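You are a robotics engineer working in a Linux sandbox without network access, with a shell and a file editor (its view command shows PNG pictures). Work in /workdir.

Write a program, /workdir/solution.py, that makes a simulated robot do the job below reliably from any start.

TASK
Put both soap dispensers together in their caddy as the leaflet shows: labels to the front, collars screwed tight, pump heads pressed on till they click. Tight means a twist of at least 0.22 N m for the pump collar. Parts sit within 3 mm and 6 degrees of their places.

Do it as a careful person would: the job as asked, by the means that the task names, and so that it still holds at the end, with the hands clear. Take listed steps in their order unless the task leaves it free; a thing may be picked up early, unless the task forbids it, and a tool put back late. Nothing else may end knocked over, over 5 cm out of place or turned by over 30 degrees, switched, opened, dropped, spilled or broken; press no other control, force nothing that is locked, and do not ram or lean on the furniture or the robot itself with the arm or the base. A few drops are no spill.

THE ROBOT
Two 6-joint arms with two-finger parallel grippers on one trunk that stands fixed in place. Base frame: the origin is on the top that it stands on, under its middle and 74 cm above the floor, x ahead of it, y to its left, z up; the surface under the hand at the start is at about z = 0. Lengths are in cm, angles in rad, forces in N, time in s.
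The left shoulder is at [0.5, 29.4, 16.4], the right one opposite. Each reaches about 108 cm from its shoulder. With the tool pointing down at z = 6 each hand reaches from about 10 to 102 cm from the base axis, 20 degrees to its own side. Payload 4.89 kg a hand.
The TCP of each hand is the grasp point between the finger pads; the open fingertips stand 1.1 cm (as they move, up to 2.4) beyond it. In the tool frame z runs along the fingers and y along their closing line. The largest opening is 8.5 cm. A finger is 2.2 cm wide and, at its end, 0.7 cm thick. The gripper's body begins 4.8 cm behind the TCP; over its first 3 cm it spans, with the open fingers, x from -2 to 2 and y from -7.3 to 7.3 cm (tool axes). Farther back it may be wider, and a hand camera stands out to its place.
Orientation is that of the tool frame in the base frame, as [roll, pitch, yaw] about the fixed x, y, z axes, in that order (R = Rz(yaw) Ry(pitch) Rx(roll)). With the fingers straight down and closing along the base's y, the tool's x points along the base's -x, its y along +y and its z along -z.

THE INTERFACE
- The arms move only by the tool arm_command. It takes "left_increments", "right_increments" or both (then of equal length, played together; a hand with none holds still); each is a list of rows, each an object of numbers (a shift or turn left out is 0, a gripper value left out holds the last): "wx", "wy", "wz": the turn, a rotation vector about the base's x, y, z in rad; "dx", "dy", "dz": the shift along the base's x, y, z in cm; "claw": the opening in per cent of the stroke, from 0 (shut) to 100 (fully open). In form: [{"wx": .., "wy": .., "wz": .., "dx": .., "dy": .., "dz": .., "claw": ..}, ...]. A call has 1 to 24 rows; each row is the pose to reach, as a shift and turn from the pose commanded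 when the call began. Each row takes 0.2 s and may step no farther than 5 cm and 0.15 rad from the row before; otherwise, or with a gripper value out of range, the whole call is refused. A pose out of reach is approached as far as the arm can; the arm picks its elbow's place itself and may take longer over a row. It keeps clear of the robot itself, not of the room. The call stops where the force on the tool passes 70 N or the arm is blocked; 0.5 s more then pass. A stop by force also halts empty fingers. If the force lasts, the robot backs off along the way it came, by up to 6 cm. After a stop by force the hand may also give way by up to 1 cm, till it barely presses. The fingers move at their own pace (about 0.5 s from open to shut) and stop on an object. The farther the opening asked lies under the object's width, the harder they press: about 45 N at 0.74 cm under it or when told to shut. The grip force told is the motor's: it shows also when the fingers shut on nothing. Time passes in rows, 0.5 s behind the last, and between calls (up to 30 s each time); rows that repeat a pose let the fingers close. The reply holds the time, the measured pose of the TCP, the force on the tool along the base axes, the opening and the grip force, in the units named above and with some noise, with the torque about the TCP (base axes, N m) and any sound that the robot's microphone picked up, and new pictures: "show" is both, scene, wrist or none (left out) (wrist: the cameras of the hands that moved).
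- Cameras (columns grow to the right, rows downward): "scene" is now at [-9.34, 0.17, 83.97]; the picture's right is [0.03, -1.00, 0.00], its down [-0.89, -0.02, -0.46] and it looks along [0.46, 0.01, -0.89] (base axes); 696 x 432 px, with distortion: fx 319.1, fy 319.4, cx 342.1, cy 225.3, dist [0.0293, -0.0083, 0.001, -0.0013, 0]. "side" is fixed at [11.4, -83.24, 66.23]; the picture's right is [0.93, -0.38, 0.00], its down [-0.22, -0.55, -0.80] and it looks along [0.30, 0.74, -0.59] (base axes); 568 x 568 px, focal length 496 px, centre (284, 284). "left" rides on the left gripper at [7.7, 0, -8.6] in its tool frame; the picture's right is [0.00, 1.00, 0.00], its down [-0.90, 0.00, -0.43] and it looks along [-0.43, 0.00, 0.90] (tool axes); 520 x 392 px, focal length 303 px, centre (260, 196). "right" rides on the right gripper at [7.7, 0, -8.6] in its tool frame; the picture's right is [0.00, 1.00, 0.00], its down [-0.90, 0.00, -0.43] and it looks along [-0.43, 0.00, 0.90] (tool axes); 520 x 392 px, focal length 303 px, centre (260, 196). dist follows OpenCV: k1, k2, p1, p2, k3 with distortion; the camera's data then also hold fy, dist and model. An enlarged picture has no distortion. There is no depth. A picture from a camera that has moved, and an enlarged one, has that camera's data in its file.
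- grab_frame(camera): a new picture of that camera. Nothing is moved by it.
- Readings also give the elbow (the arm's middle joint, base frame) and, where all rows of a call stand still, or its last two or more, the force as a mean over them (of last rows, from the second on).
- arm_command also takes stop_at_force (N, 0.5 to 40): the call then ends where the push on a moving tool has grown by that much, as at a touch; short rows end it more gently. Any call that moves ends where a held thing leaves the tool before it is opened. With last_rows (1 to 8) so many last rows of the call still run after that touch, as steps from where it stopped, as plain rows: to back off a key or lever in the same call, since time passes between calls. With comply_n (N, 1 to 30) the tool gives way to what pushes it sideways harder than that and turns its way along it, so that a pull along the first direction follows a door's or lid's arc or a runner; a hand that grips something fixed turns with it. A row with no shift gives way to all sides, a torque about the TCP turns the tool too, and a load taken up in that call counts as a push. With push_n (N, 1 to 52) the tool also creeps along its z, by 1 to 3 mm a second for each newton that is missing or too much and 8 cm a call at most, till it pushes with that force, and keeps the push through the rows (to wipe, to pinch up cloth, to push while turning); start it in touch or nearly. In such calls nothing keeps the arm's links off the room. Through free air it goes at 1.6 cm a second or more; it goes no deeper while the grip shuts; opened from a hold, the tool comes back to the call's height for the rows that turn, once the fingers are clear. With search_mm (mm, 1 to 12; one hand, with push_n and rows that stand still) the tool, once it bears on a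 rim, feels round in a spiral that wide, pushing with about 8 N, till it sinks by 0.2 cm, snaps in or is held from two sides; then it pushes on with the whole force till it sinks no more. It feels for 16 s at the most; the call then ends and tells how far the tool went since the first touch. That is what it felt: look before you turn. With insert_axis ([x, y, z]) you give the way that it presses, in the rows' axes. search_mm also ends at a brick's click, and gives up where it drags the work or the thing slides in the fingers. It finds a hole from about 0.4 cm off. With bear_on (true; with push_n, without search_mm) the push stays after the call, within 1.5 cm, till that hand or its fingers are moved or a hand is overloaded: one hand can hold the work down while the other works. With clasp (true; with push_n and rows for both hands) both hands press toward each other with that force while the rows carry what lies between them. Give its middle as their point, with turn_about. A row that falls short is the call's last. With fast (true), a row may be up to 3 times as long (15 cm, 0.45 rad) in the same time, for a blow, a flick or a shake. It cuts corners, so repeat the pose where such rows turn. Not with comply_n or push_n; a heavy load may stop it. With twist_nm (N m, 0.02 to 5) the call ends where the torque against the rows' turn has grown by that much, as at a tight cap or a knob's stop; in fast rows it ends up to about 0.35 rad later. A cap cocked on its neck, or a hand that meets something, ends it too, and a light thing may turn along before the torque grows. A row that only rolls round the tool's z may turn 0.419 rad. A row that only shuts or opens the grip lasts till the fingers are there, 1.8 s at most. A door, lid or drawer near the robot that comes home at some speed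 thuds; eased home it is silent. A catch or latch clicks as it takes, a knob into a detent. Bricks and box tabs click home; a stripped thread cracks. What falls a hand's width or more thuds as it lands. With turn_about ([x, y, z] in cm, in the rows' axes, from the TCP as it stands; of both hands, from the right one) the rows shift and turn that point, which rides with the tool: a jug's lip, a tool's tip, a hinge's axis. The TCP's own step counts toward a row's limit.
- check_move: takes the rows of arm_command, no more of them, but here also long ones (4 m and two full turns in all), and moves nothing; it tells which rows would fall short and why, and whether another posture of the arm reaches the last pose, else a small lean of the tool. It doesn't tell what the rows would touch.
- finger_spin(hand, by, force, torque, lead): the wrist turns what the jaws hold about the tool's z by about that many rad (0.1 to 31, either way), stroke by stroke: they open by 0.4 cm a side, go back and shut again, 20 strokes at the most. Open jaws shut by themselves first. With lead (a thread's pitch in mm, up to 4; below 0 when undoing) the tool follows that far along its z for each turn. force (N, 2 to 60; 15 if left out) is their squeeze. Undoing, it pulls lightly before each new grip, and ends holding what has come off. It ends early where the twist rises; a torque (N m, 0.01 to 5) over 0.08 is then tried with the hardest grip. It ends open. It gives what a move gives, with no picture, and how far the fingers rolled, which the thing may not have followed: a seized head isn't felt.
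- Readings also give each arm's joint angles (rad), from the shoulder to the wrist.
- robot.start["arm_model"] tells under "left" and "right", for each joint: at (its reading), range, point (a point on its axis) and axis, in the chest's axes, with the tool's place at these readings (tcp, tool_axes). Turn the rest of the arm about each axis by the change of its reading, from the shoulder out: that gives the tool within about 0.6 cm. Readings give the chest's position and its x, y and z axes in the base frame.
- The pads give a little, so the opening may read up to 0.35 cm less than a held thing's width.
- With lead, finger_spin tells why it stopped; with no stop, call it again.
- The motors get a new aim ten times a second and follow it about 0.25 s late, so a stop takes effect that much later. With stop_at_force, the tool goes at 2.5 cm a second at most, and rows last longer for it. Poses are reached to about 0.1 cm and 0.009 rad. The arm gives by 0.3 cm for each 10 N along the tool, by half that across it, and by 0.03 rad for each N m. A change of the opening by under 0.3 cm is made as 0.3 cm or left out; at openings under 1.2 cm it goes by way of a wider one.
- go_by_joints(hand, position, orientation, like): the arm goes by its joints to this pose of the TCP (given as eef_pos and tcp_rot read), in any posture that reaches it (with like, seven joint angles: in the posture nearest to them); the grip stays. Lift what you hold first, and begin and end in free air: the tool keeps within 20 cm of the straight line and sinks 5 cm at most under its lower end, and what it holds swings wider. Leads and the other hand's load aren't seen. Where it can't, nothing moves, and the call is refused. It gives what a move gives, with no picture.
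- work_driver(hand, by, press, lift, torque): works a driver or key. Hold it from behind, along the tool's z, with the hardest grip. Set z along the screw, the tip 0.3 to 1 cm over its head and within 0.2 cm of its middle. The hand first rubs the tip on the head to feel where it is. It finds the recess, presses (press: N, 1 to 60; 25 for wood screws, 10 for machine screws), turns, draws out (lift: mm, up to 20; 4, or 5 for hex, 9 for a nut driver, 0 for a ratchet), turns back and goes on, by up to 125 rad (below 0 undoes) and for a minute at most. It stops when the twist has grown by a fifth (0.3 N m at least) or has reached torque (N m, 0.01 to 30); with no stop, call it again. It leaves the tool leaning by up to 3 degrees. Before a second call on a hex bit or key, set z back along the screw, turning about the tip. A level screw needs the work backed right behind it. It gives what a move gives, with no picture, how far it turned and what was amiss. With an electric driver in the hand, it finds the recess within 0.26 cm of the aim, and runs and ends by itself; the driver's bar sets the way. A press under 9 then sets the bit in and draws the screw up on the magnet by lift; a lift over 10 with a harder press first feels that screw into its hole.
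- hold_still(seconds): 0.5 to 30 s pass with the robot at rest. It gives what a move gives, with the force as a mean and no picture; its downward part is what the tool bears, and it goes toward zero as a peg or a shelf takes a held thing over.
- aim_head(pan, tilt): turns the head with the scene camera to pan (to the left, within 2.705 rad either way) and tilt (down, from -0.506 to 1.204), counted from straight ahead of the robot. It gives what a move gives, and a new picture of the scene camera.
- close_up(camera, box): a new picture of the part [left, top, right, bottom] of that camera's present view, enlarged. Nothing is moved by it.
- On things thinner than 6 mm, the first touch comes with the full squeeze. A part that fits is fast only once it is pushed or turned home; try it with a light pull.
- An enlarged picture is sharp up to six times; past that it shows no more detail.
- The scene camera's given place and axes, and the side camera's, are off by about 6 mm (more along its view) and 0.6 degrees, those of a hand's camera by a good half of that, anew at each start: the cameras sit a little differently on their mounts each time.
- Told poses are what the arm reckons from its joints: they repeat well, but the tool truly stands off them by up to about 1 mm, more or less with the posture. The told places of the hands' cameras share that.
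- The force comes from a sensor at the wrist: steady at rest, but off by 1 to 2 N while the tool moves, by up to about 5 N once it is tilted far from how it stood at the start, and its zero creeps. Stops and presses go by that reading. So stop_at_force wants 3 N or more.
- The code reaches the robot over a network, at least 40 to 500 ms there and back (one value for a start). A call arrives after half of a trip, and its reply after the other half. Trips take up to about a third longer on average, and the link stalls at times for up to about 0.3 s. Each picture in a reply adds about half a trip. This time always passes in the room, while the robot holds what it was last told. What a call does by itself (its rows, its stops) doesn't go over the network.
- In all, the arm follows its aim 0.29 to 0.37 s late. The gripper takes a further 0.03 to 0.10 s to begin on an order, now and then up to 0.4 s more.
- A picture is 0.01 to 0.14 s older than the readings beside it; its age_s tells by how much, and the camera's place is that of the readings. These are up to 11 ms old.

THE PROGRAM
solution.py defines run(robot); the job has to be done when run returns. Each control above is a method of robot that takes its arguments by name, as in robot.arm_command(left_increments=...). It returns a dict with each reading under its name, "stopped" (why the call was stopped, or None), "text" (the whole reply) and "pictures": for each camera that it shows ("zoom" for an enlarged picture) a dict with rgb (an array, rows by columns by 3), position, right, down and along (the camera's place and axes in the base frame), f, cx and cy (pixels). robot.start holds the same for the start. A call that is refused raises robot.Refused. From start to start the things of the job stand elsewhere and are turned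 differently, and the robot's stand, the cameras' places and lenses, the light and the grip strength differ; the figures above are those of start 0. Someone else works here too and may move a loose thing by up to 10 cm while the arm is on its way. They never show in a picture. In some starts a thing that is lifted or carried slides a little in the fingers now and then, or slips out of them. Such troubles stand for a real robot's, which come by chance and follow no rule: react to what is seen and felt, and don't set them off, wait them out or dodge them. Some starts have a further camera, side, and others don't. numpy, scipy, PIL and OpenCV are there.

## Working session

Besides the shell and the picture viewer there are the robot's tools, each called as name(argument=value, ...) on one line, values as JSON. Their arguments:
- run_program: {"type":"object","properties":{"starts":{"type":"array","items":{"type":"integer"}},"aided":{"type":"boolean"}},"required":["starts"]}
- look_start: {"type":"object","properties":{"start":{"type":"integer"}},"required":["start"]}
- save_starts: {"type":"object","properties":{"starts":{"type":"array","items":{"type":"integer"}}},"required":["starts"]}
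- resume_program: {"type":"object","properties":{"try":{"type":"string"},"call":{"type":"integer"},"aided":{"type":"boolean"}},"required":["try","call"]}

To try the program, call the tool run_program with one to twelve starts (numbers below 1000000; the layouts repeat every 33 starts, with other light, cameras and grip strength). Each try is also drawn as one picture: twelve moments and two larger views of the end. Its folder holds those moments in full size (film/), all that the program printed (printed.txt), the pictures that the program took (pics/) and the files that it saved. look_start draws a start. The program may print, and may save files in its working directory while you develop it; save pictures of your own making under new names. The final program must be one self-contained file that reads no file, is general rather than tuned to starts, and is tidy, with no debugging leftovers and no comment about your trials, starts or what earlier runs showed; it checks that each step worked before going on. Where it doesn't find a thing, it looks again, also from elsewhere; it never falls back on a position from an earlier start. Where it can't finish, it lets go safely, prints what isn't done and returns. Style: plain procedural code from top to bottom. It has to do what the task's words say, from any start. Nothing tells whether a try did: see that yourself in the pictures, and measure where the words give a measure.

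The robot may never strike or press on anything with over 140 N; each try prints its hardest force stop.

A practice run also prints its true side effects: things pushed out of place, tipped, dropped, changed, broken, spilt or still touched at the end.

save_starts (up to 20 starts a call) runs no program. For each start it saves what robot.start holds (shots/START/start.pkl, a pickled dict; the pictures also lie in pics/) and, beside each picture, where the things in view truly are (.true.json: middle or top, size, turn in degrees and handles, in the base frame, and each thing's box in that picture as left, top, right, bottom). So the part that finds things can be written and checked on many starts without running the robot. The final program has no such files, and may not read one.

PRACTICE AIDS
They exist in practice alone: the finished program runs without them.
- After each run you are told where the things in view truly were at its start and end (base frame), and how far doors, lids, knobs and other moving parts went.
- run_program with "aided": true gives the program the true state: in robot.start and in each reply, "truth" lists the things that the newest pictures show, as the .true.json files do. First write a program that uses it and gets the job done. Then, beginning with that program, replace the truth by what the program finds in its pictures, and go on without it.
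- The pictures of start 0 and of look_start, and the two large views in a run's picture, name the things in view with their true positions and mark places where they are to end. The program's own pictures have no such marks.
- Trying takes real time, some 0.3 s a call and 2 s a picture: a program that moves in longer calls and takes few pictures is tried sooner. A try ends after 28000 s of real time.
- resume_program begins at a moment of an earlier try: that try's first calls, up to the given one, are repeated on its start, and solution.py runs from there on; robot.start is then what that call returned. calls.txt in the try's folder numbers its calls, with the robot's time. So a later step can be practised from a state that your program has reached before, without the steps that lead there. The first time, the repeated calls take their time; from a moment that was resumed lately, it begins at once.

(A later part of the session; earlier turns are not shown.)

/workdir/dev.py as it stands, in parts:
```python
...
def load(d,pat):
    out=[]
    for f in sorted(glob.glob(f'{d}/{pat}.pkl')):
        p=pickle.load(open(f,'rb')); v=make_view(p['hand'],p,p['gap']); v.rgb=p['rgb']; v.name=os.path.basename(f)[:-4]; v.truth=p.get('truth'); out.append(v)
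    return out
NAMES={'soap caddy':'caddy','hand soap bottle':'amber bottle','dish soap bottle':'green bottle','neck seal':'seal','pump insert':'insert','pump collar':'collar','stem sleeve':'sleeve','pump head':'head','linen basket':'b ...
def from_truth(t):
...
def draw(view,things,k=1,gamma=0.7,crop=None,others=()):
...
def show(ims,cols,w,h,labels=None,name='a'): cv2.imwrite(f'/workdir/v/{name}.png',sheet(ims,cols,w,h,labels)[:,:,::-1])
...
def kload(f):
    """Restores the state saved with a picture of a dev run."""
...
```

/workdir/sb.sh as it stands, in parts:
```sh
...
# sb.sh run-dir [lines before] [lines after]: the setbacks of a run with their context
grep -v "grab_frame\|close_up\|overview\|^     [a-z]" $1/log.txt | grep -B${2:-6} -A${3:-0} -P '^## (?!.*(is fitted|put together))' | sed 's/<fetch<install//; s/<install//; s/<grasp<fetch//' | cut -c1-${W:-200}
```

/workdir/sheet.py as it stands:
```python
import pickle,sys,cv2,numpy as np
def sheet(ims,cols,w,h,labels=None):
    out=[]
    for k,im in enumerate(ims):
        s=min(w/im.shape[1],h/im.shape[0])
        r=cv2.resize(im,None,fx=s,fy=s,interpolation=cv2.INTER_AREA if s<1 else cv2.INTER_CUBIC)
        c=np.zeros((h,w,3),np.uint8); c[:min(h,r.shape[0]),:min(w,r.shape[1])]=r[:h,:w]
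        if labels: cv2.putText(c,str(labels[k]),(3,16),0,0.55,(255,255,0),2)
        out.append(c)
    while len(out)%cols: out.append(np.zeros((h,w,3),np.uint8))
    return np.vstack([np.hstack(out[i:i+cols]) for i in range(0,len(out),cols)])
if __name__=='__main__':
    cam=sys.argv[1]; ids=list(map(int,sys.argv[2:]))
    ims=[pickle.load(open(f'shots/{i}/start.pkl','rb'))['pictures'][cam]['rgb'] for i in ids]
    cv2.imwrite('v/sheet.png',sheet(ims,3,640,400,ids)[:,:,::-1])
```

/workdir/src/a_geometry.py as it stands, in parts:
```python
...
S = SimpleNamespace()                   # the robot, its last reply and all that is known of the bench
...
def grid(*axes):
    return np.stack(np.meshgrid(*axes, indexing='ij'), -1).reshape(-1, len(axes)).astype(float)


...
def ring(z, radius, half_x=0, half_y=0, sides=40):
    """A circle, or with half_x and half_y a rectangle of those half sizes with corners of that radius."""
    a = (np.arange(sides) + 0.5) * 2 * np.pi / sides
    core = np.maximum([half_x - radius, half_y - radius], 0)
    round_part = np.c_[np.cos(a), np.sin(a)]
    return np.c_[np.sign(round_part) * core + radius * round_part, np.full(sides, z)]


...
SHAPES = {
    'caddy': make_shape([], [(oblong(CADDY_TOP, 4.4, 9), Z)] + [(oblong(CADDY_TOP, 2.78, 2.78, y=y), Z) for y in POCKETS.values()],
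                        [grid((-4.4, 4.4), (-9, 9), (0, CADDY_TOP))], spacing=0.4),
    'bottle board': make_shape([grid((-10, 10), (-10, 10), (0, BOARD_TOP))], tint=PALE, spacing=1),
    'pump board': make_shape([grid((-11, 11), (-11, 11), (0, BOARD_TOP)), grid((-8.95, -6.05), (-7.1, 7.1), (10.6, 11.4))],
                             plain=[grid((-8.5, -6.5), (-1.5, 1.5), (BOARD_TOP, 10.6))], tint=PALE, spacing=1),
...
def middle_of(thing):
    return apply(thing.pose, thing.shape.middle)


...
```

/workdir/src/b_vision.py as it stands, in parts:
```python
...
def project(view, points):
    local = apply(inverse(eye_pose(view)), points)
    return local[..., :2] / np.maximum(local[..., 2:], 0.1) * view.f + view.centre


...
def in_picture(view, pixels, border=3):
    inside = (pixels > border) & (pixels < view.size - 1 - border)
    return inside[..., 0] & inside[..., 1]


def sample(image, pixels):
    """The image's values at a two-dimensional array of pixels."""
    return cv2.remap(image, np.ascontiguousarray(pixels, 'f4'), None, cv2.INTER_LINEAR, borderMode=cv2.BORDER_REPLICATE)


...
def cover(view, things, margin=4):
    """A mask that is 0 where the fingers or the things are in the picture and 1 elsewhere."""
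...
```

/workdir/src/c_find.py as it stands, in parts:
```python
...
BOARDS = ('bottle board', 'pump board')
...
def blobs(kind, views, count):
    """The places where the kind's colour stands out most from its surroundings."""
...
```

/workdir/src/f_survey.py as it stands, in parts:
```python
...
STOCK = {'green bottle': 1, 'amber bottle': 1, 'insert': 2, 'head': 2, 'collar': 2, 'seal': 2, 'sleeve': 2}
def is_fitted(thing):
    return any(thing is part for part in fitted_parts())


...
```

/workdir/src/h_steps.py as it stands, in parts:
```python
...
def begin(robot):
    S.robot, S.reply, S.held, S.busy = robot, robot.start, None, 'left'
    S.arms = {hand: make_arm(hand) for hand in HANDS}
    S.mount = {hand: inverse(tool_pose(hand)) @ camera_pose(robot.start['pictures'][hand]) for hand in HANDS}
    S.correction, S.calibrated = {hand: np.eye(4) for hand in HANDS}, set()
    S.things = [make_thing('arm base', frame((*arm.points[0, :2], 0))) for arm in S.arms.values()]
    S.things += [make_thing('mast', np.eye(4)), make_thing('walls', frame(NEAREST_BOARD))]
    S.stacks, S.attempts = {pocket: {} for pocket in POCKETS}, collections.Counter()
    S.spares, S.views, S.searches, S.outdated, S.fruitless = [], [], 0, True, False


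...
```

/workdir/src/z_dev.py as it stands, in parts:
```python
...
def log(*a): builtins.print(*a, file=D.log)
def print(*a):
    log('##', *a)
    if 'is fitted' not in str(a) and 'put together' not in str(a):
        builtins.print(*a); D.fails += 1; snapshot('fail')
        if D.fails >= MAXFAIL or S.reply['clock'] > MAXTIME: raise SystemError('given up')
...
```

View /workdir/v/a.png

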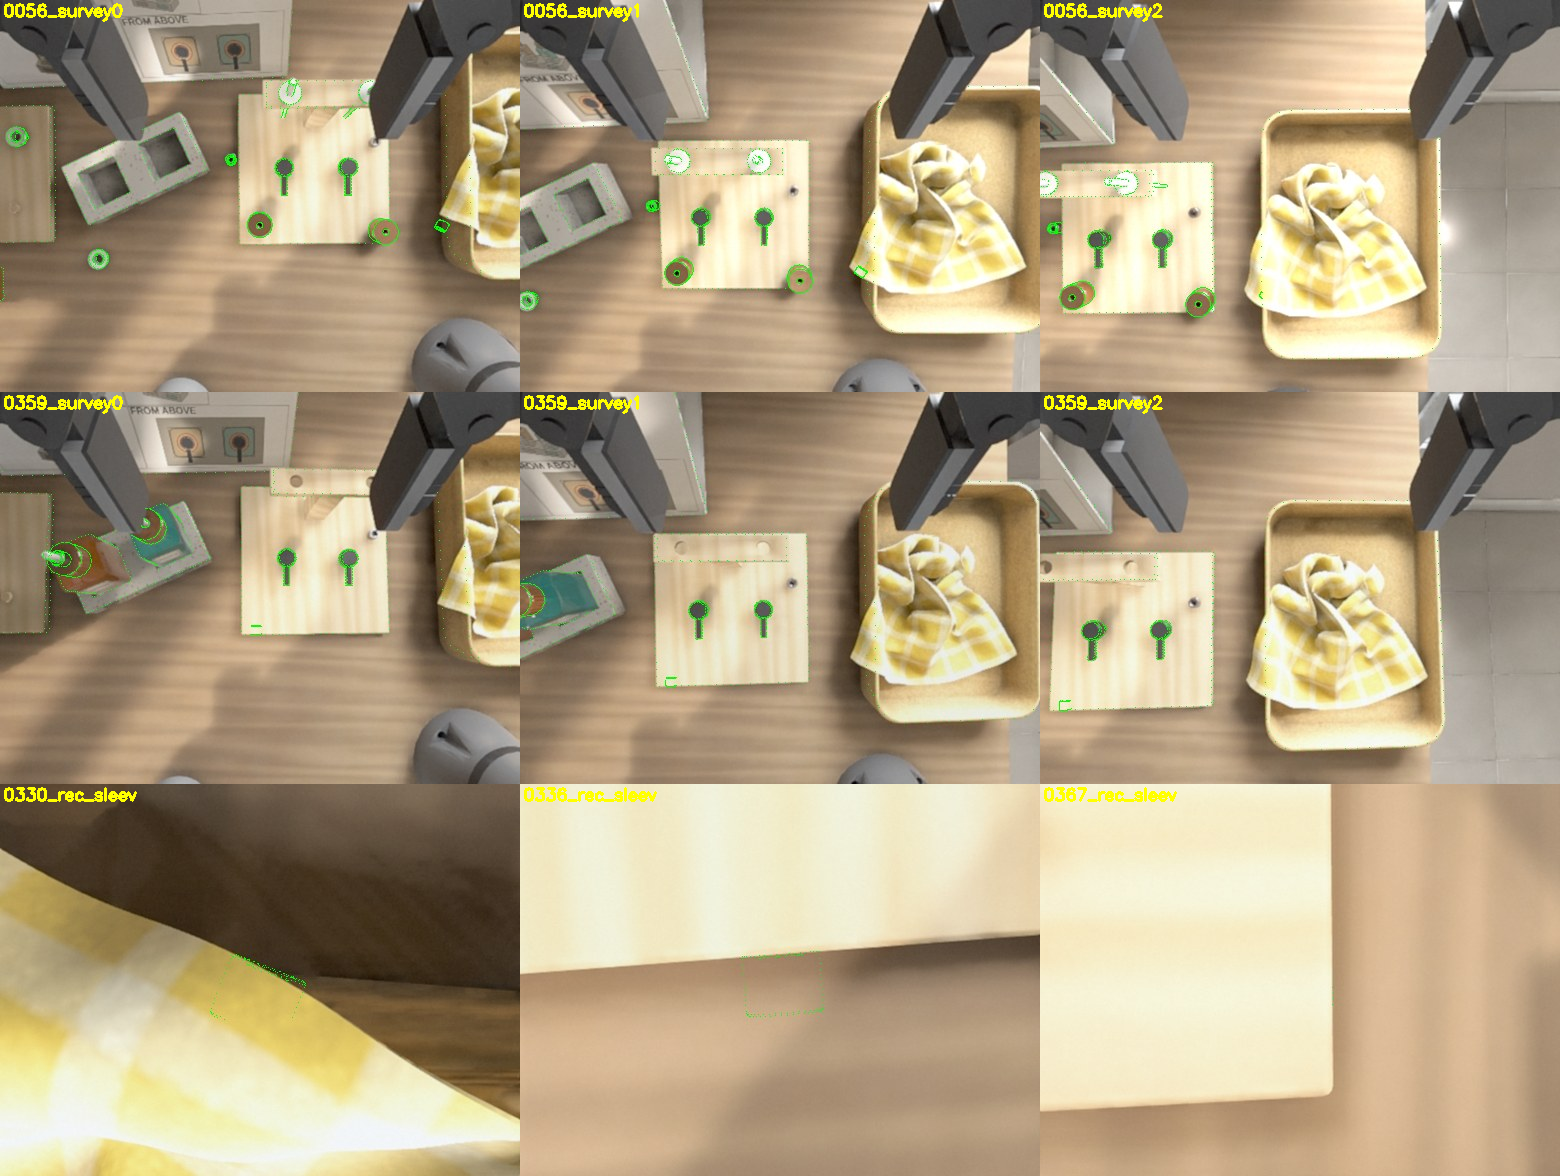

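```bash
cd /workdir && cat > sv.py <<'EOF'
"""survey test data: every survey of the aided runs"""
import sys; sys.path.insert(0,'/workdir')
from dev import *
import re
def surveys(pat='runs/02[3-9]_*',first_only=False):
    for d in sorted(glob.glob(pat)):
        if not os.path.exists(d+'/k'): continue
        L=open(d+'/log.txt').read().split('\n'); groups=[]; cur=[]
        for l in L:
            m=re.match(r'(\d+) [LR] grab_frame look<overview',l)
            if m: cur.append(int(m.group(1)))
            elif l.startswith('    cpu') and cur: groups.append(cur); cur=[]
        ks=sorted(int(os.path.basename(f)[:4]) for f in glob.glob(d+'/k/*.pkl'))
        for gi,g in enumerate(groups[:1] if first_only else groups):
            later=[k for k in ks if k>g[-1] and 'calibrate' not in pickle.load(open(f'{d}/k/{k:04d}.pkl','rb'))['why']]
            if not later: continue
            views=[kload(f'{d}/k/{k:04d}.pkl') for k in g]
            p=pickle.load(open(f'{d}/k/{later[0]:04d}.pkl','rb')); kload(f'{d}/k/{later[0]:04d}.pkl')
            fitted=[t for t,x in zip(S.things,p['things']) if x[3]]
            S.stacks={'amber bottle':dict(enumerate(fitted)),'green bottle':{}}
            allthings=list(S.things); S.things=[t for t in S.things if t.kind not in STOCK or is_fitted(t)]
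            truth=[]
            for v in views:
                for t in v.truth:
                    if NAMES.get(t['name']) in STOCK and not any(t['name']==o['name'] and np.linalg.norm(np.subtract(t['centre'],o['centre']))<0.3 for o in truth):
                        if not any(f.kind==NAMES[t['name']] and np.linalg.norm(middle_of(f)-t['centre'])<1 for f in fitted): truth.append(t)
            yield f'{d[5:]}#{gi}',views,truth,allthings
EOF
cat > /tmp/t2.py <<'EOF'
import sys; sys.path.insert(0,'/workdir')
from sv import *
for name,views,truth,allt in surveys():
    base=list(S.things); out=[]
    for kind in ('head','collar','seal','sleeve'):
        order=list(STOCK); S.things=base+[t for t in allt if t.kind in STOCK and not is_fitted(t) and order.index(t.kind)<order.index(kind)]
        pl=blobs(kind,views,15)
        for t in truth:
            if NAMES[t['name']]==kind:
                d=[np.hypot(*(p-t['centre'])[:2]) for p in pl]; r=[i for i,x in enumerate(d) if x<(2.2 if kind=='head' else 1.0)]
                out.append(f"{kind[:2]}{r[0] if r else '--'}")
    print(name,len(views),' '.join(out),flush=True)
EOF
OPENBLAS_NUM_THREADS=1 python /tmp/t2.py
```

```text
023_start16#0 6 he0 he1 co1 co0 se0 se3 sl0 sl1
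023_start24#0 6 he0 he1 co0 co1 se1 se3 sl0 sl1
023_start26#0 6 he0 he1 co0 co1 se-- se0 sl0 sl1
023_start28#0 5 he0 he1 co1 co0 se0 se1 sl1 sl2
023_start28#1 6 he0 he1 co1 co0 se1 se0 sl1 sl2
023_start32#0 6 he0 he1 co0 co1 se2 se0 sl1 sl0
023_start5#0 6 he0 he1 co1 co0 se3 se2 sl0 sl1
023_start8#0 6 he1 he0 co1 co0 se0 se1 sl0 sl2
023_start9#0 6 he0 he1 co1 co0 se2 se3 sl1 sl0
024_start0#0 6 he0 he1 co0 co1 se2 se1 sl0 sl1
024_start1#0 6 he0 he1 co0 co1 se0 se2 sl0 sl1
024_start1#1 6 he0 he1 co0 co1 se0 se2 sl0 sl1
024_start10#0 5 he0 he1 co1 co0 se3 se1 sl1 sl0
024_start11#0 6 he0 he1 co1 co0 se0 se-- sl1 sl0
024_start14#0 6 he1 he0 co0 co1 se-- se2 sl0 sl1
024_start24#0 6 he0 he1 co0 co1 se1 se3 sl0 sl1
024_start28#0 5 he0 he1 co1 co0 se0 se1 sl1 sl2
024_start6#0 6 he0 he1 co0 co1 se2 se3 sl6 sl4
024_start6#1 7 he0 he1 sl4
025_start200#0 6 he0 he1 co0 co1 se0 se1 sl1 sl0
025_start200#1 7 he0 he1 co0 sl1 sl0
025_start202#0 6 he0 he1 co1 co0 se0 se3 sl1 sl0
025_start203#0 6 he0 he1 co1 co0 se3 se1 sl1 sl0
025_start203#1 7 he0 he1 sl0
025_start206#0 6 he0 he1 co1 co0 se0 se1 sl0 sl1
025_start211#0 6 he0 he1 co1 co0 se-- se2 sl1 sl0
025_start214#0 6 he0 he1 co1 co0 se0 se3 sl0 sl1
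025_start214#1 7 he0 he1 co0 sl0 sl1
025_start215#0 6 he0 he1 co0 co1 se1 se0 sl0 sl1
025_start220#0 6 he0 he1 co0 co1 se1 se2 sl0 sl1
025_start224#0 6 he0 he1 co1 co0 se2 se0 sl0 sl1
025_start226#0 5 he0 he1 co1 co0 se1 se2 sl0 sl2
025_start226#1 6 he0 he1 co1 co0 se2 se0 sl0 sl2
025_start228#0 6 he0 he1 co0 co1 se0 se3 sl-- sl0
025_start228#1 7 he0 he1 sl--
025_start230#0 6 he0 he1 co0 co1 se1 se-- sl3 sl1
025_start230#1 7 he0 he1 sl2 sl0
```

```bash
cd /workdir && cat > /tmp/t3.py <<'EOF'
import sys; sys.path.insert(0,'/workdir')
from sv import *
def blobs2(kind, views, count, lum, q, far):
    shape, step = SHAPES[kind], 0.3
    xs, ys = np.arange(2, 72, step), np.arange(-62, 74, step)
    size, heights = (min(0.45 * shape.radius, 0.8), (0.7, 1.7))
    masks = [cover(view, [thing for thing in S.things if thing.kind not in (*BOARDS, 'walls')]) for view in views]
    offs = np.round(ring(0, far * size / step, sides=8)[:, :2]).astype(int)
    found = []
    for z in heights:
        cells = grid(xs, ys, [z]).reshape(len(xs), len(ys), 3)
        total = weight = 0
        for view, mask in zip(views, masks):
            pixels = project(view, cells)
            seen = sample(mask, pixels)
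            share = cv2.GaussianBlur(seen, (0, 0), size / step) + 1e-6
            colour = cv2.GaussianBlur(sample(view.colour, pixels) * seen[..., None], (0, 0), size / step) / share[..., None]
            tint, light = colour @ shape.tint, colour[..., 0]
            con = [np.where(np.roll(share, o, (0, 1)) > 0.3, tint - np.roll(tint, o, (0, 1)) + lum * np.abs(light - np.roll(light, o, (0, 1))), np.nan) for o in offs]
            con = np.sort(con, 0)
            c = np.nan_to_num(con[q])
            share = share * seen * ~np.isnan(con[4])
            total, weight = total + share * c, weight + share
        response = total / (weight + 0.3)
        peaks = (response == cv2.dilate(response, np.ones((int(3 * size / step) | 1,) * 2))) & (response > 0.02)
        found += zip(response[peaks], cells[peaks])
    places = []
    for r, place in sorted(found, key=lambda entry: -entry[0]):
        if all(np.hypot(*(place - other)[:2]) > 2 * size for _, other in places):
            places.append((r, place))
    return places[:count]
for name,views,truth,allt in surveys():
    base=list(S.things); out=[]
    for kind,lum,q,far in (('head',0,1,4),('collar',0,1,4),('seal',0,1,4),('seal',0.2,1,4),('sleeve',0,1,4),('sleeve',0.3,1,4)):
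        order=list(STOCK); S.things=base+[t for t in allt if t.kind in STOCK and not is_fitted(t) and order.index(t.kind)<order.index(kind)]
        pl=blobs2(kind,views,15,lum,q,far); used=[]; o=''
        for t in truth:
            if NAMES[t['name']]==kind:
                d=[np.hypot(*(p-t['centre'])[:2]) for _,p in pl]; r=[i for i,x in enumerate(d) if x<(2.2 if kind=='head' else 1.0)]
                o+=f"{r[0]}:{pl[r[0]][0]*100:2.0f} " if r else '--   '; used+=r
        f=[r for i,(r,p) in enumerate(pl) if not any(np.hypot(*(p-t['centre'])[:2])<2.5 for t in truth)]
        out.append(f"{kind[:2]} {o:10s}f{100*max(f+[0]):2.0f}")
    print(f'{name:15s}',' | '.join(out),flush=True)
EOF
OPENBLAS_NUM_THREADS=1 python /tmp/t3.py
```

```text
023_start16#0   he 0:48 1:40 f15 | co 1:56 0:62 f16 | se 0:55 1:40 f19 | se 0:59 1:43 f25 | sl 0:50 1:45 f23 | sl 0:52 1:51 f38
023_start24#0   he 0:51 1:48 f24 | co 0:59 1:56 f19 | se 0:35 1:32 f11 | se 0:39 1:37 f15 | sl 0:43 1:40 f28 | sl 2:47 0:52 f47
023_start26#0   he 0:55 1:45 f17 | co 0:61 1:56 f13 | se 1:43 0:51 f21 | se 1:46 0:54 f27 | sl 0:51 1:33 f24 | sl 0:55 1:39 f34
023_start28#0   he 0:44 1:33 f24 | co 0:54 1:47 f26 | se 0:46 1:37 f32 | se 0:48 2:39 f43 | sl 1:45 2:40 f52 | sl 2:49 1:49 f65
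023_start28#1   he 0:46 1:38 f25 | co 0:55 1:46 f20 | se 0:50 1:41 f30 | se 0:51 1:43 f42 | sl 1:53 2:36 f54 | sl 1:56 2:44 f78
023_start32#0   he 0:55 1:51 f12 | co 0:61 1:37 f11 | se 1:37 0:42 f11 | se 1:41 0:42 f16 | sl 1:27 0:43 f11 | sl 1:36 0:46 f24
023_start5#0    he 0:56 1:55 f17 | co 0:60 1:58 f12 | se 3:38 0:45 f12 | se 3:39 0:47 f19 | sl 0:54 1:50 f14 | sl 0:61 1:56 f26
023_start8#0    he 1:47 0:54 f20 | co 1:55 0:60 f14 | se 0:56 1:49 f22 | se 0:60 1:52 f33 | sl 0:50 1:36 f34 | sl 0:54 1:42 f42
023_start9#0    he 1:50 0:51 f15 | co 1:36 0:46 f13 | se 0:52 3:41 f17 | se 0:53 3:42 f22 | sl 1:61 0:65 f30 | sl 1:64 0:68 f39
024_start0#0    he 1:54 0:56 f14 | co 0:65 1:59 f18 | se 2:40 0:43 f 9 | se 2:43 0:45 f12 | sl 0:55 1:42 f12 | sl 0:61 1:45 f26
024_start1#0    he 0:57 1:55 f24 | co 0:57 1:42 f11 | se 1:43 0:48 f17 | se 1:48 0:51 f24 | sl 0:53 1:42 f22 | sl 0:56 1:48 f30
024_start1#1    he 0:56 1:55 f22 | co 0:52 1:41 f12 | se 1:47 0:48 f21 | se 1:50 0:52 f28 | sl 0:53 1:44 f31 | sl 0:58 1:50 f42
024_start10#0   he 0:53 1:52 f14 | co 1:43 0:51 f13 | se 2:37 0:43 f 7 | se 2:40 0:44 f10 | sl 1:45 0:58 f10 | sl 1:49 0:63 f16
024_start11#0   he 0:57 1:55 f16 | co 1:53 0:59 f19 | se 0:53 1:47 f14 | se 0:55 1:52 f19 | sl 1:46 0:51 f24 | sl 1:49 0:54 f41
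024_start14#0   he 1:50 0:51 f14 | co 1:51 0:51 f15 | se 1:32 2:30 f 9 | se 1:37 2:36 f16 | sl 0:53 1:27 f19 | sl 0:58 2:34 f37
024_start24#0   he 0:51 1:48 f23 | co 0:59 1:55 f17 | se 0:35 1:32 f11 | se 0:39 1:37 f15 | sl 0:44 1:40 f23 | sl 1:48 0:51 f45
024_start28#0   he 0:45 1:34 f24 | co 0:56 1:49 f29 | se 0:47 1:37 f29 | se 0:50 2:39 f40 | sl 1:44 2:42 f50 | sl 1:48 2:48 f69
024_start6#0    he 1:51 0:52 f20 | co 0:62 1:51 f15 | se 2:35 0:42 f14 | se 3:39 2:44 f22 | sl 4:21 0:29 f29 | sl 2:36 1:42 f49
024_start6#1    he 0:53 1:50 f21 | co           f13 | se           f11 | se           f19 | sl 1:15      f27 | sl 1:32      f45
025_start200#0  he 0:56 1:53 f27 | co 0:74 1:54 f14 | se 0:54 1:43 f30 | se 0:55 1:47 f33 | sl 1:42 0:42 f23 | sl 1:45 0:50 f26
025_start200#1  he 0:58 1:53 f29 | co 0:77      f13 | se           f18 | se           f25 | sl 1:42 0:44 f26 | sl 1:46 0:50 f38
025_start202#0  he 1:52 0:53 f16 | co 1:51 0:56 f13 | se 0:49 1:34 f 9 | se 0:50 1:38 f14 | sl 1:29 0:42 f11 | sl 1:38 0:44 f20
025_start203#0  he 0:54 1:46 f22 | co 1:56 0:57 f23 | se 3:37 0:48 f23 | se 2:41 0:52 f29 | sl 1:51 0:60 f26 | sl 1:56 0:64 f38
025_start203#1  he 0:54 1:46 f20 | co           f22 | se           f19 | se           f30 | sl 0:48      f33 | sl 0:55      f53
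025_start206#0  he 0:48 1:45 f17 | co 0:59 1:58 f15 | se 0:55 1:50 f20 | se 0:57 1:53 f31 | sl 0:44 1:30 f28 | sl 0:49 2:40 f45
025_start211#0  he 0:53 1:44 f13 | co 0:57 1:51 f20 | se 1:37 0:37 f14 | se 1:41 0:43 f21 | sl 1:47 0:48 f18 | sl 1:49 0:50 f34
025_start214#0  he 1:44 0:49 f20 | co 1:56 0:59 f43 | se 0:54 1:37 f17 | se 0:57 1:39 f28 | sl 0:46 1:44 f24 | sl 0:50 1:48 f37
025_start214#1  he 0:46 1:46 f23 | co 0:71      f19 | se           f18 | se           f31 | sl 0:56 1:45 f29 | sl 0:60 1:49 f46
025_start215#0  he 0:56 1:53 f20 | co 0:64 1:57 f13 | se 1:36 0:40 f28 | se 1:40 0:42 f33 | sl 0:40 1:23 f19 | sl 0:42 1:36 f27
025_start220#0  he 0:54 1:49 f16 | co 0:54 1:53 f 9 | se 1:41 0:43 f20 | se 1:43 0:45 f26 | sl 0:52 1:40 f24 | sl 0:57 1:44 f33
025_start224#0  he 0:57 1:50 f17 | co 1:59 0:66 f16 | se 1:46 0:50 f23 | se 1:50 0:50 f34 | sl 0:54 1:42 f35 | sl 1:57 2:44 f58
025_start226#0  he 0:51 1:47 f31 | co 0:56 1:46 f40 | se 0:47 2:37 f24 | se 1:49 2:40 f36 | sl 0:60 2:38 f46 | sl 1:63 2:43 f63
025_start226#1  he 0:51 1:47 f30 | co 0:59 1:47 f24 | se 0:49 1:41 f33 | se 0:50 1:45 f42 | sl 0:55 2:39 f50 | sl 1:58 2:45 f70
025_start228#0  he 0:43 1:35 f18 | co 0:65 1:50 f22 | se 0:51 1:37 f29 | se 0:53 2:41 f44 | sl --   0:45 f43 | sl --   1:56 f64
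025_start228#1  he 0:44 1:38 f22 | co           f18 | se           f14 | se           f23 | sl --        f46 | sl --        f72
025_start230#0  he 0:43 1:36 f17 | co 0:62 1:50 f34 | se 0:38 1:38 f14 | se 0:41 1:40 f15 | sl 2:21 0:36 f24 | sl 2:38 1:42 f45
025_start230#1  he 0:42 1:35 f21 | co           f22 | se           f12 | se           f18 | sl 2:21 0:40 f25 | sl 1:37 0:45 f36
```

```bash
cd /workdir && sed -i 's/tint - np.roll(tint, o, (0, 1)) + lum \* np.abs(light - np.roll(light, o, (0, 1)))/np.maximum(tint - np.roll(tint, o, (0, 1)), lum * (np.roll(light, o, (0, 1)) - light))/; s/(("head".*//' /tmp/t3.py && sed -i "s/for kind,lum,q,far in .*/for kind,lum,q,far in (('sleeve',0,0,3),('sleeve',0.6,1,4),('sleeve',0.6,0,3),('sleeve',1,0,3),('sleeve',1,1,3),('seal',0,0,3)):/" /tmp/t3.py && OPENBLAS_NUM_THREADS=1 python /tmp/t3.py
cat > /tmp/t4.py <<'EOF'
import sys; sys.path.insert(0,'/workdir')
from sv import *
ims=[]
for name,views,truth,allt in surveys('runs/025_start2[123]*',True):
    for t in truth:
        if NAMES[t['name']]=='sleeve':
            c=np.array(t['centre']); vs=[v for v in views if in_picture(v,project(v,c),15) and cover(v,[])[tuple(project(v,c)[::-1].astype(int))]]
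            for v in vs[:2]: ims.append(draw(v,[],4,1,(c,7)))
show(ims,8,190,190)
EOF
python /tmp/t4.py
```

```text
023_start16#0   sl 0:41 1:39 f15 | sl 0:50 1:45 f23 | sl 0:41 1:39 f15 | sl 0:41 1:39 f18 | sl 0:42 1:41 f30 | se 0:37 3:21 f14
023_start24#0   sl 0:38 1:31 f25 | sl 0:43 1:41 f28 | sl 0:38 1:32 f25 | sl 0:38 1:38 f25 | sl 1:38 0:40 f31 | se 2:25 3:22 f13
023_start26#0   sl 0:41 1:26 f15 | sl 0:51 1:37 f28 | sl 0:41 1:31 f20 | sl 0:41 1:31 f21 | sl 0:42 2:33 f34 | se 2:29 1:32 f16
023_start28#0   sl 0:34 1:31 f28 | sl 1:45 2:40 f52 | sl 0:34 1:31 f28 | sl 1:34 0:35 f32 | sl 1:37 3:36 f38 | se 2:31 0:32 f32
023_start28#1   sl 0:45 2:31 f36 | sl 1:53 2:36 f54 | sl 0:45 2:31 f36 | sl 0:45 3:32 f36 | sl 0:46 5:34 f43 | se 3:31 1:35 f35
023_start32#0   sl 1:19 0:35 f 8 | sl 1:27 0:43 f26 | sl 1:22 0:35 f13 | sl 1:28 0:35 f17 | sl 3:31 1:37 f43 | se 2:25 0:34 f 7
023_start5#0    sl 0:45 1:41 f11 | sl 0:54 1:50 f17 | sl 0:45 1:41 f11 | sl 0:45 1:41 f14 | sl 0:46 1:42 f23 | se 3:26 2:29 f 7
023_start8#0    sl 0:41 1:28 f13 | sl 0:50 1:36 f34 | sl 0:41 1:28 f15 | sl 0:41 1:29 f19 | sl 0:43 4:31 f34 | se 0:35 1:34 f13
023_start9#0    sl 1:49 0:55 f25 | sl 1:61 0:65 f30 | sl 1:49 0:55 f25 | sl 1:49 0:55 f25 | sl 1:51 0:55 f26 | se 2:34 3:26 f16
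024_start0#0    sl 0:42 1:32 f10 | sl 0:55 1:42 f23 | sl 0:42 1:32 f13 | sl 0:42 1:32 f22 | sl 0:46 1:35 f25 | se 3:25 1:31 f 7
024_start1#0    sl 0:40 1:38 f15 | sl 0:53 1:42 f22 | sl 0:40 1:38 f15 | sl 0:40 1:38 f20 | sl 0:43 1:39 f26 | se 1:31 2:31 f14
024_start1#1    sl 0:41 1:37 f26 | sl 0:53 1:44 f31 | sl 0:41 1:37 f26 | sl 0:41 1:37 f26 | sl 0:46 1:40 f27 | se 1:35 2:31 f20
024_start10#0   sl 1:38 0:47 f 7 | sl 1:45 0:58 f36 | sl 1:38 0:47 f19 | sl 1:38 0:47 f23 | sl 2:39 1:49 f59 | se 3:22 1:28 f 5
024_start11#0   sl 1:38 0:43 f20 | sl 1:46 0:51 f24 | sl 1:38 0:43 f20 | sl 1:38 0:43 f20 | sl 1:39 0:45 f28 | se 1:34 2:32 f12
024_start14#0   sl 0:43 1:22 f17 | sl 0:53 1:27 f26 | sl 0:43 1:22 f17 | sl 0:43 1:25 f21 | sl 0:45 4:27 f31 | se 1:19 2:19 f11
024_start24#0   sl 0:39 1:32 f23 | sl 0:44 1:42 f23 | sl 0:39 1:34 f23 | sl 1:39 0:40 f23 | sl 1:39 0:43 f28 | se 2:24 3:20 f11
024_start28#0   sl 0:35 1:31 f29 | sl 1:44 2:42 f50 | sl 0:35 1:31 f29 | sl 0:35 2:32 f30 | sl 1:36 3:36 f43 | se 1:32 2:32 f33
024_start6#0    sl 2:15 1:23 f27 | sl 1:33 0:34 f30 | sl 1:27 2:26 f27 | sl 0:43 1:32 f27 | sl 1:45 2:35 f51 | se 0:27 1:24 f16
024_start6#1    sl 1:15      f22 | sl 0:31      f27 | sl 0:28      f22 | sl 0:46      f23 | sl 0:47      f29 | se           f12
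025_start200#0  sl 1:33 0:33 f13 | sl 1:42 0:42 f29 | sl 1:33 0:34 f23 | sl 1:34 0:38 f27 | sl 1:36 0:39 f30 | se 0:37 1:29 f14
025_start200#1  sl 1:33 0:37 f22 | sl 1:42 0:44 f26 | sl 1:33 0:37 f22 | sl 1:33 0:37 f25 | sl 1:37 0:39 f27 | se           f17
025_start202#0  sl 1:23 0:35 f 9 | sl 1:29 0:42 f23 | sl --   0:35 f16 | sl 1:28 0:35 f21 | sl 2:30 0:37 f27 | se 0:40 2:22 f 7
025_start203#0  sl 1:42 0:48 f18 | sl 1:51 0:60 f30 | sl 1:42 0:48 f18 | sl 1:42 0:48 f18 | sl 1:43 0:50 f31 | se 3:23 2:28 f10
025_start203#1  sl 0:39      f26 | sl 0:48      f33 | sl 0:39      f26 | sl 0:39      f26 | sl 0:41      f34 | se           f20
025_start206#0  sl 0:34 1:24 f21 | sl 0:44 1:31 f28 | sl 0:34 1:25 f21 | sl 0:34 1:28 f25 | sl 0:38 2:29 f32 | se 0:37 1:34 f18
025_start211#0  sl 1:40 0:40 f12 | sl 1:47 0:48 f25 | sl 1:40 0:40 f16 | sl 1:40 0:40 f24 | sl 1:41 0:42 f39 | se 2:24 1:26 f10
025_start214#0  sl 1:37 0:37 f18 | sl 0:46 1:44 f27 | sl 1:37 0:37 f18 | sl 1:37 0:37 f24 | sl 0:39 1:38 f36 | se 0:33 3:20 f16
025_start214#1  sl 0:44 1:40 f24 | sl 0:56 1:45 f29 | sl 0:44 1:40 f24 | sl 0:44 1:40 f24 | sl 0:48 1:40 f31 | se           f18
025_start215#0  sl 0:36 1:19 f14 | sl 1:40 3:27 f43 | sl 0:36 3:22 f25 | sl 1:36 3:27 f39 | sl 2:37 5:27 f63 | se 1:25 0:27 f11
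025_start220#0  sl 0:42 1:34 f17 | sl 0:52 1:40 f25 | sl 0:42 1:34 f17 | sl 0:42 1:34 f19 | sl 0:43 1:35 f32 | se 1:25 3:17 f14
025_start224#0  sl 0:45 1:34 f30 | sl 0:54 1:42 f35 | sl 0:45 1:34 f30 | sl 0:45 1:34 f30 | sl 0:47 1:37 f31 | se 1:33 2:33 f21
025_start226#0  sl 0:47 1:30 f29 | sl 0:60 3:38 f46 | sl 0:47 1:30 f29 | sl 0:47 2:33 f38 | sl 1:49 6:35 f52 | se 2:31 1:33 f29
025_start226#1  sl 0:44 1:33 f30 | sl 0:55 2:39 f50 | sl 0:44 1:33 f30 | sl 0:44 2:36 f37 | sl 1:45 6:37 f46 | se 3:29 1:36 f33
025_start228#0  sl --   0:40 f33 | sl 4:25 0:47 f43 | sl 2:21 0:42 f33 | sl 2:33 0:43 f33 | sl 1:37 0:45 f36 | se 0:33 3:17 f27
025_start228#1  sl --        f38 | sl 4:24      f46 | sl 1:22      f38 | sl 1:30      f38 | sl 2:34      f46 | se           f24
025_start230#0  sl 2:19 0:29 f22 | sl 1:31 0:36 f24 | sl 1:26 0:29 f22 | sl 0:31 1:29 f25 | sl 0:35 1:33 f30 | se 1:27 0:31 f 9
025_start230#1  sl 1:19 0:32 f15 | sl 1:31 0:40 f25 | sl 1:25 0:32 f19 | sl 1:30 0:33 f26 | sl 1:35 2:35 f40 | se           f11
```

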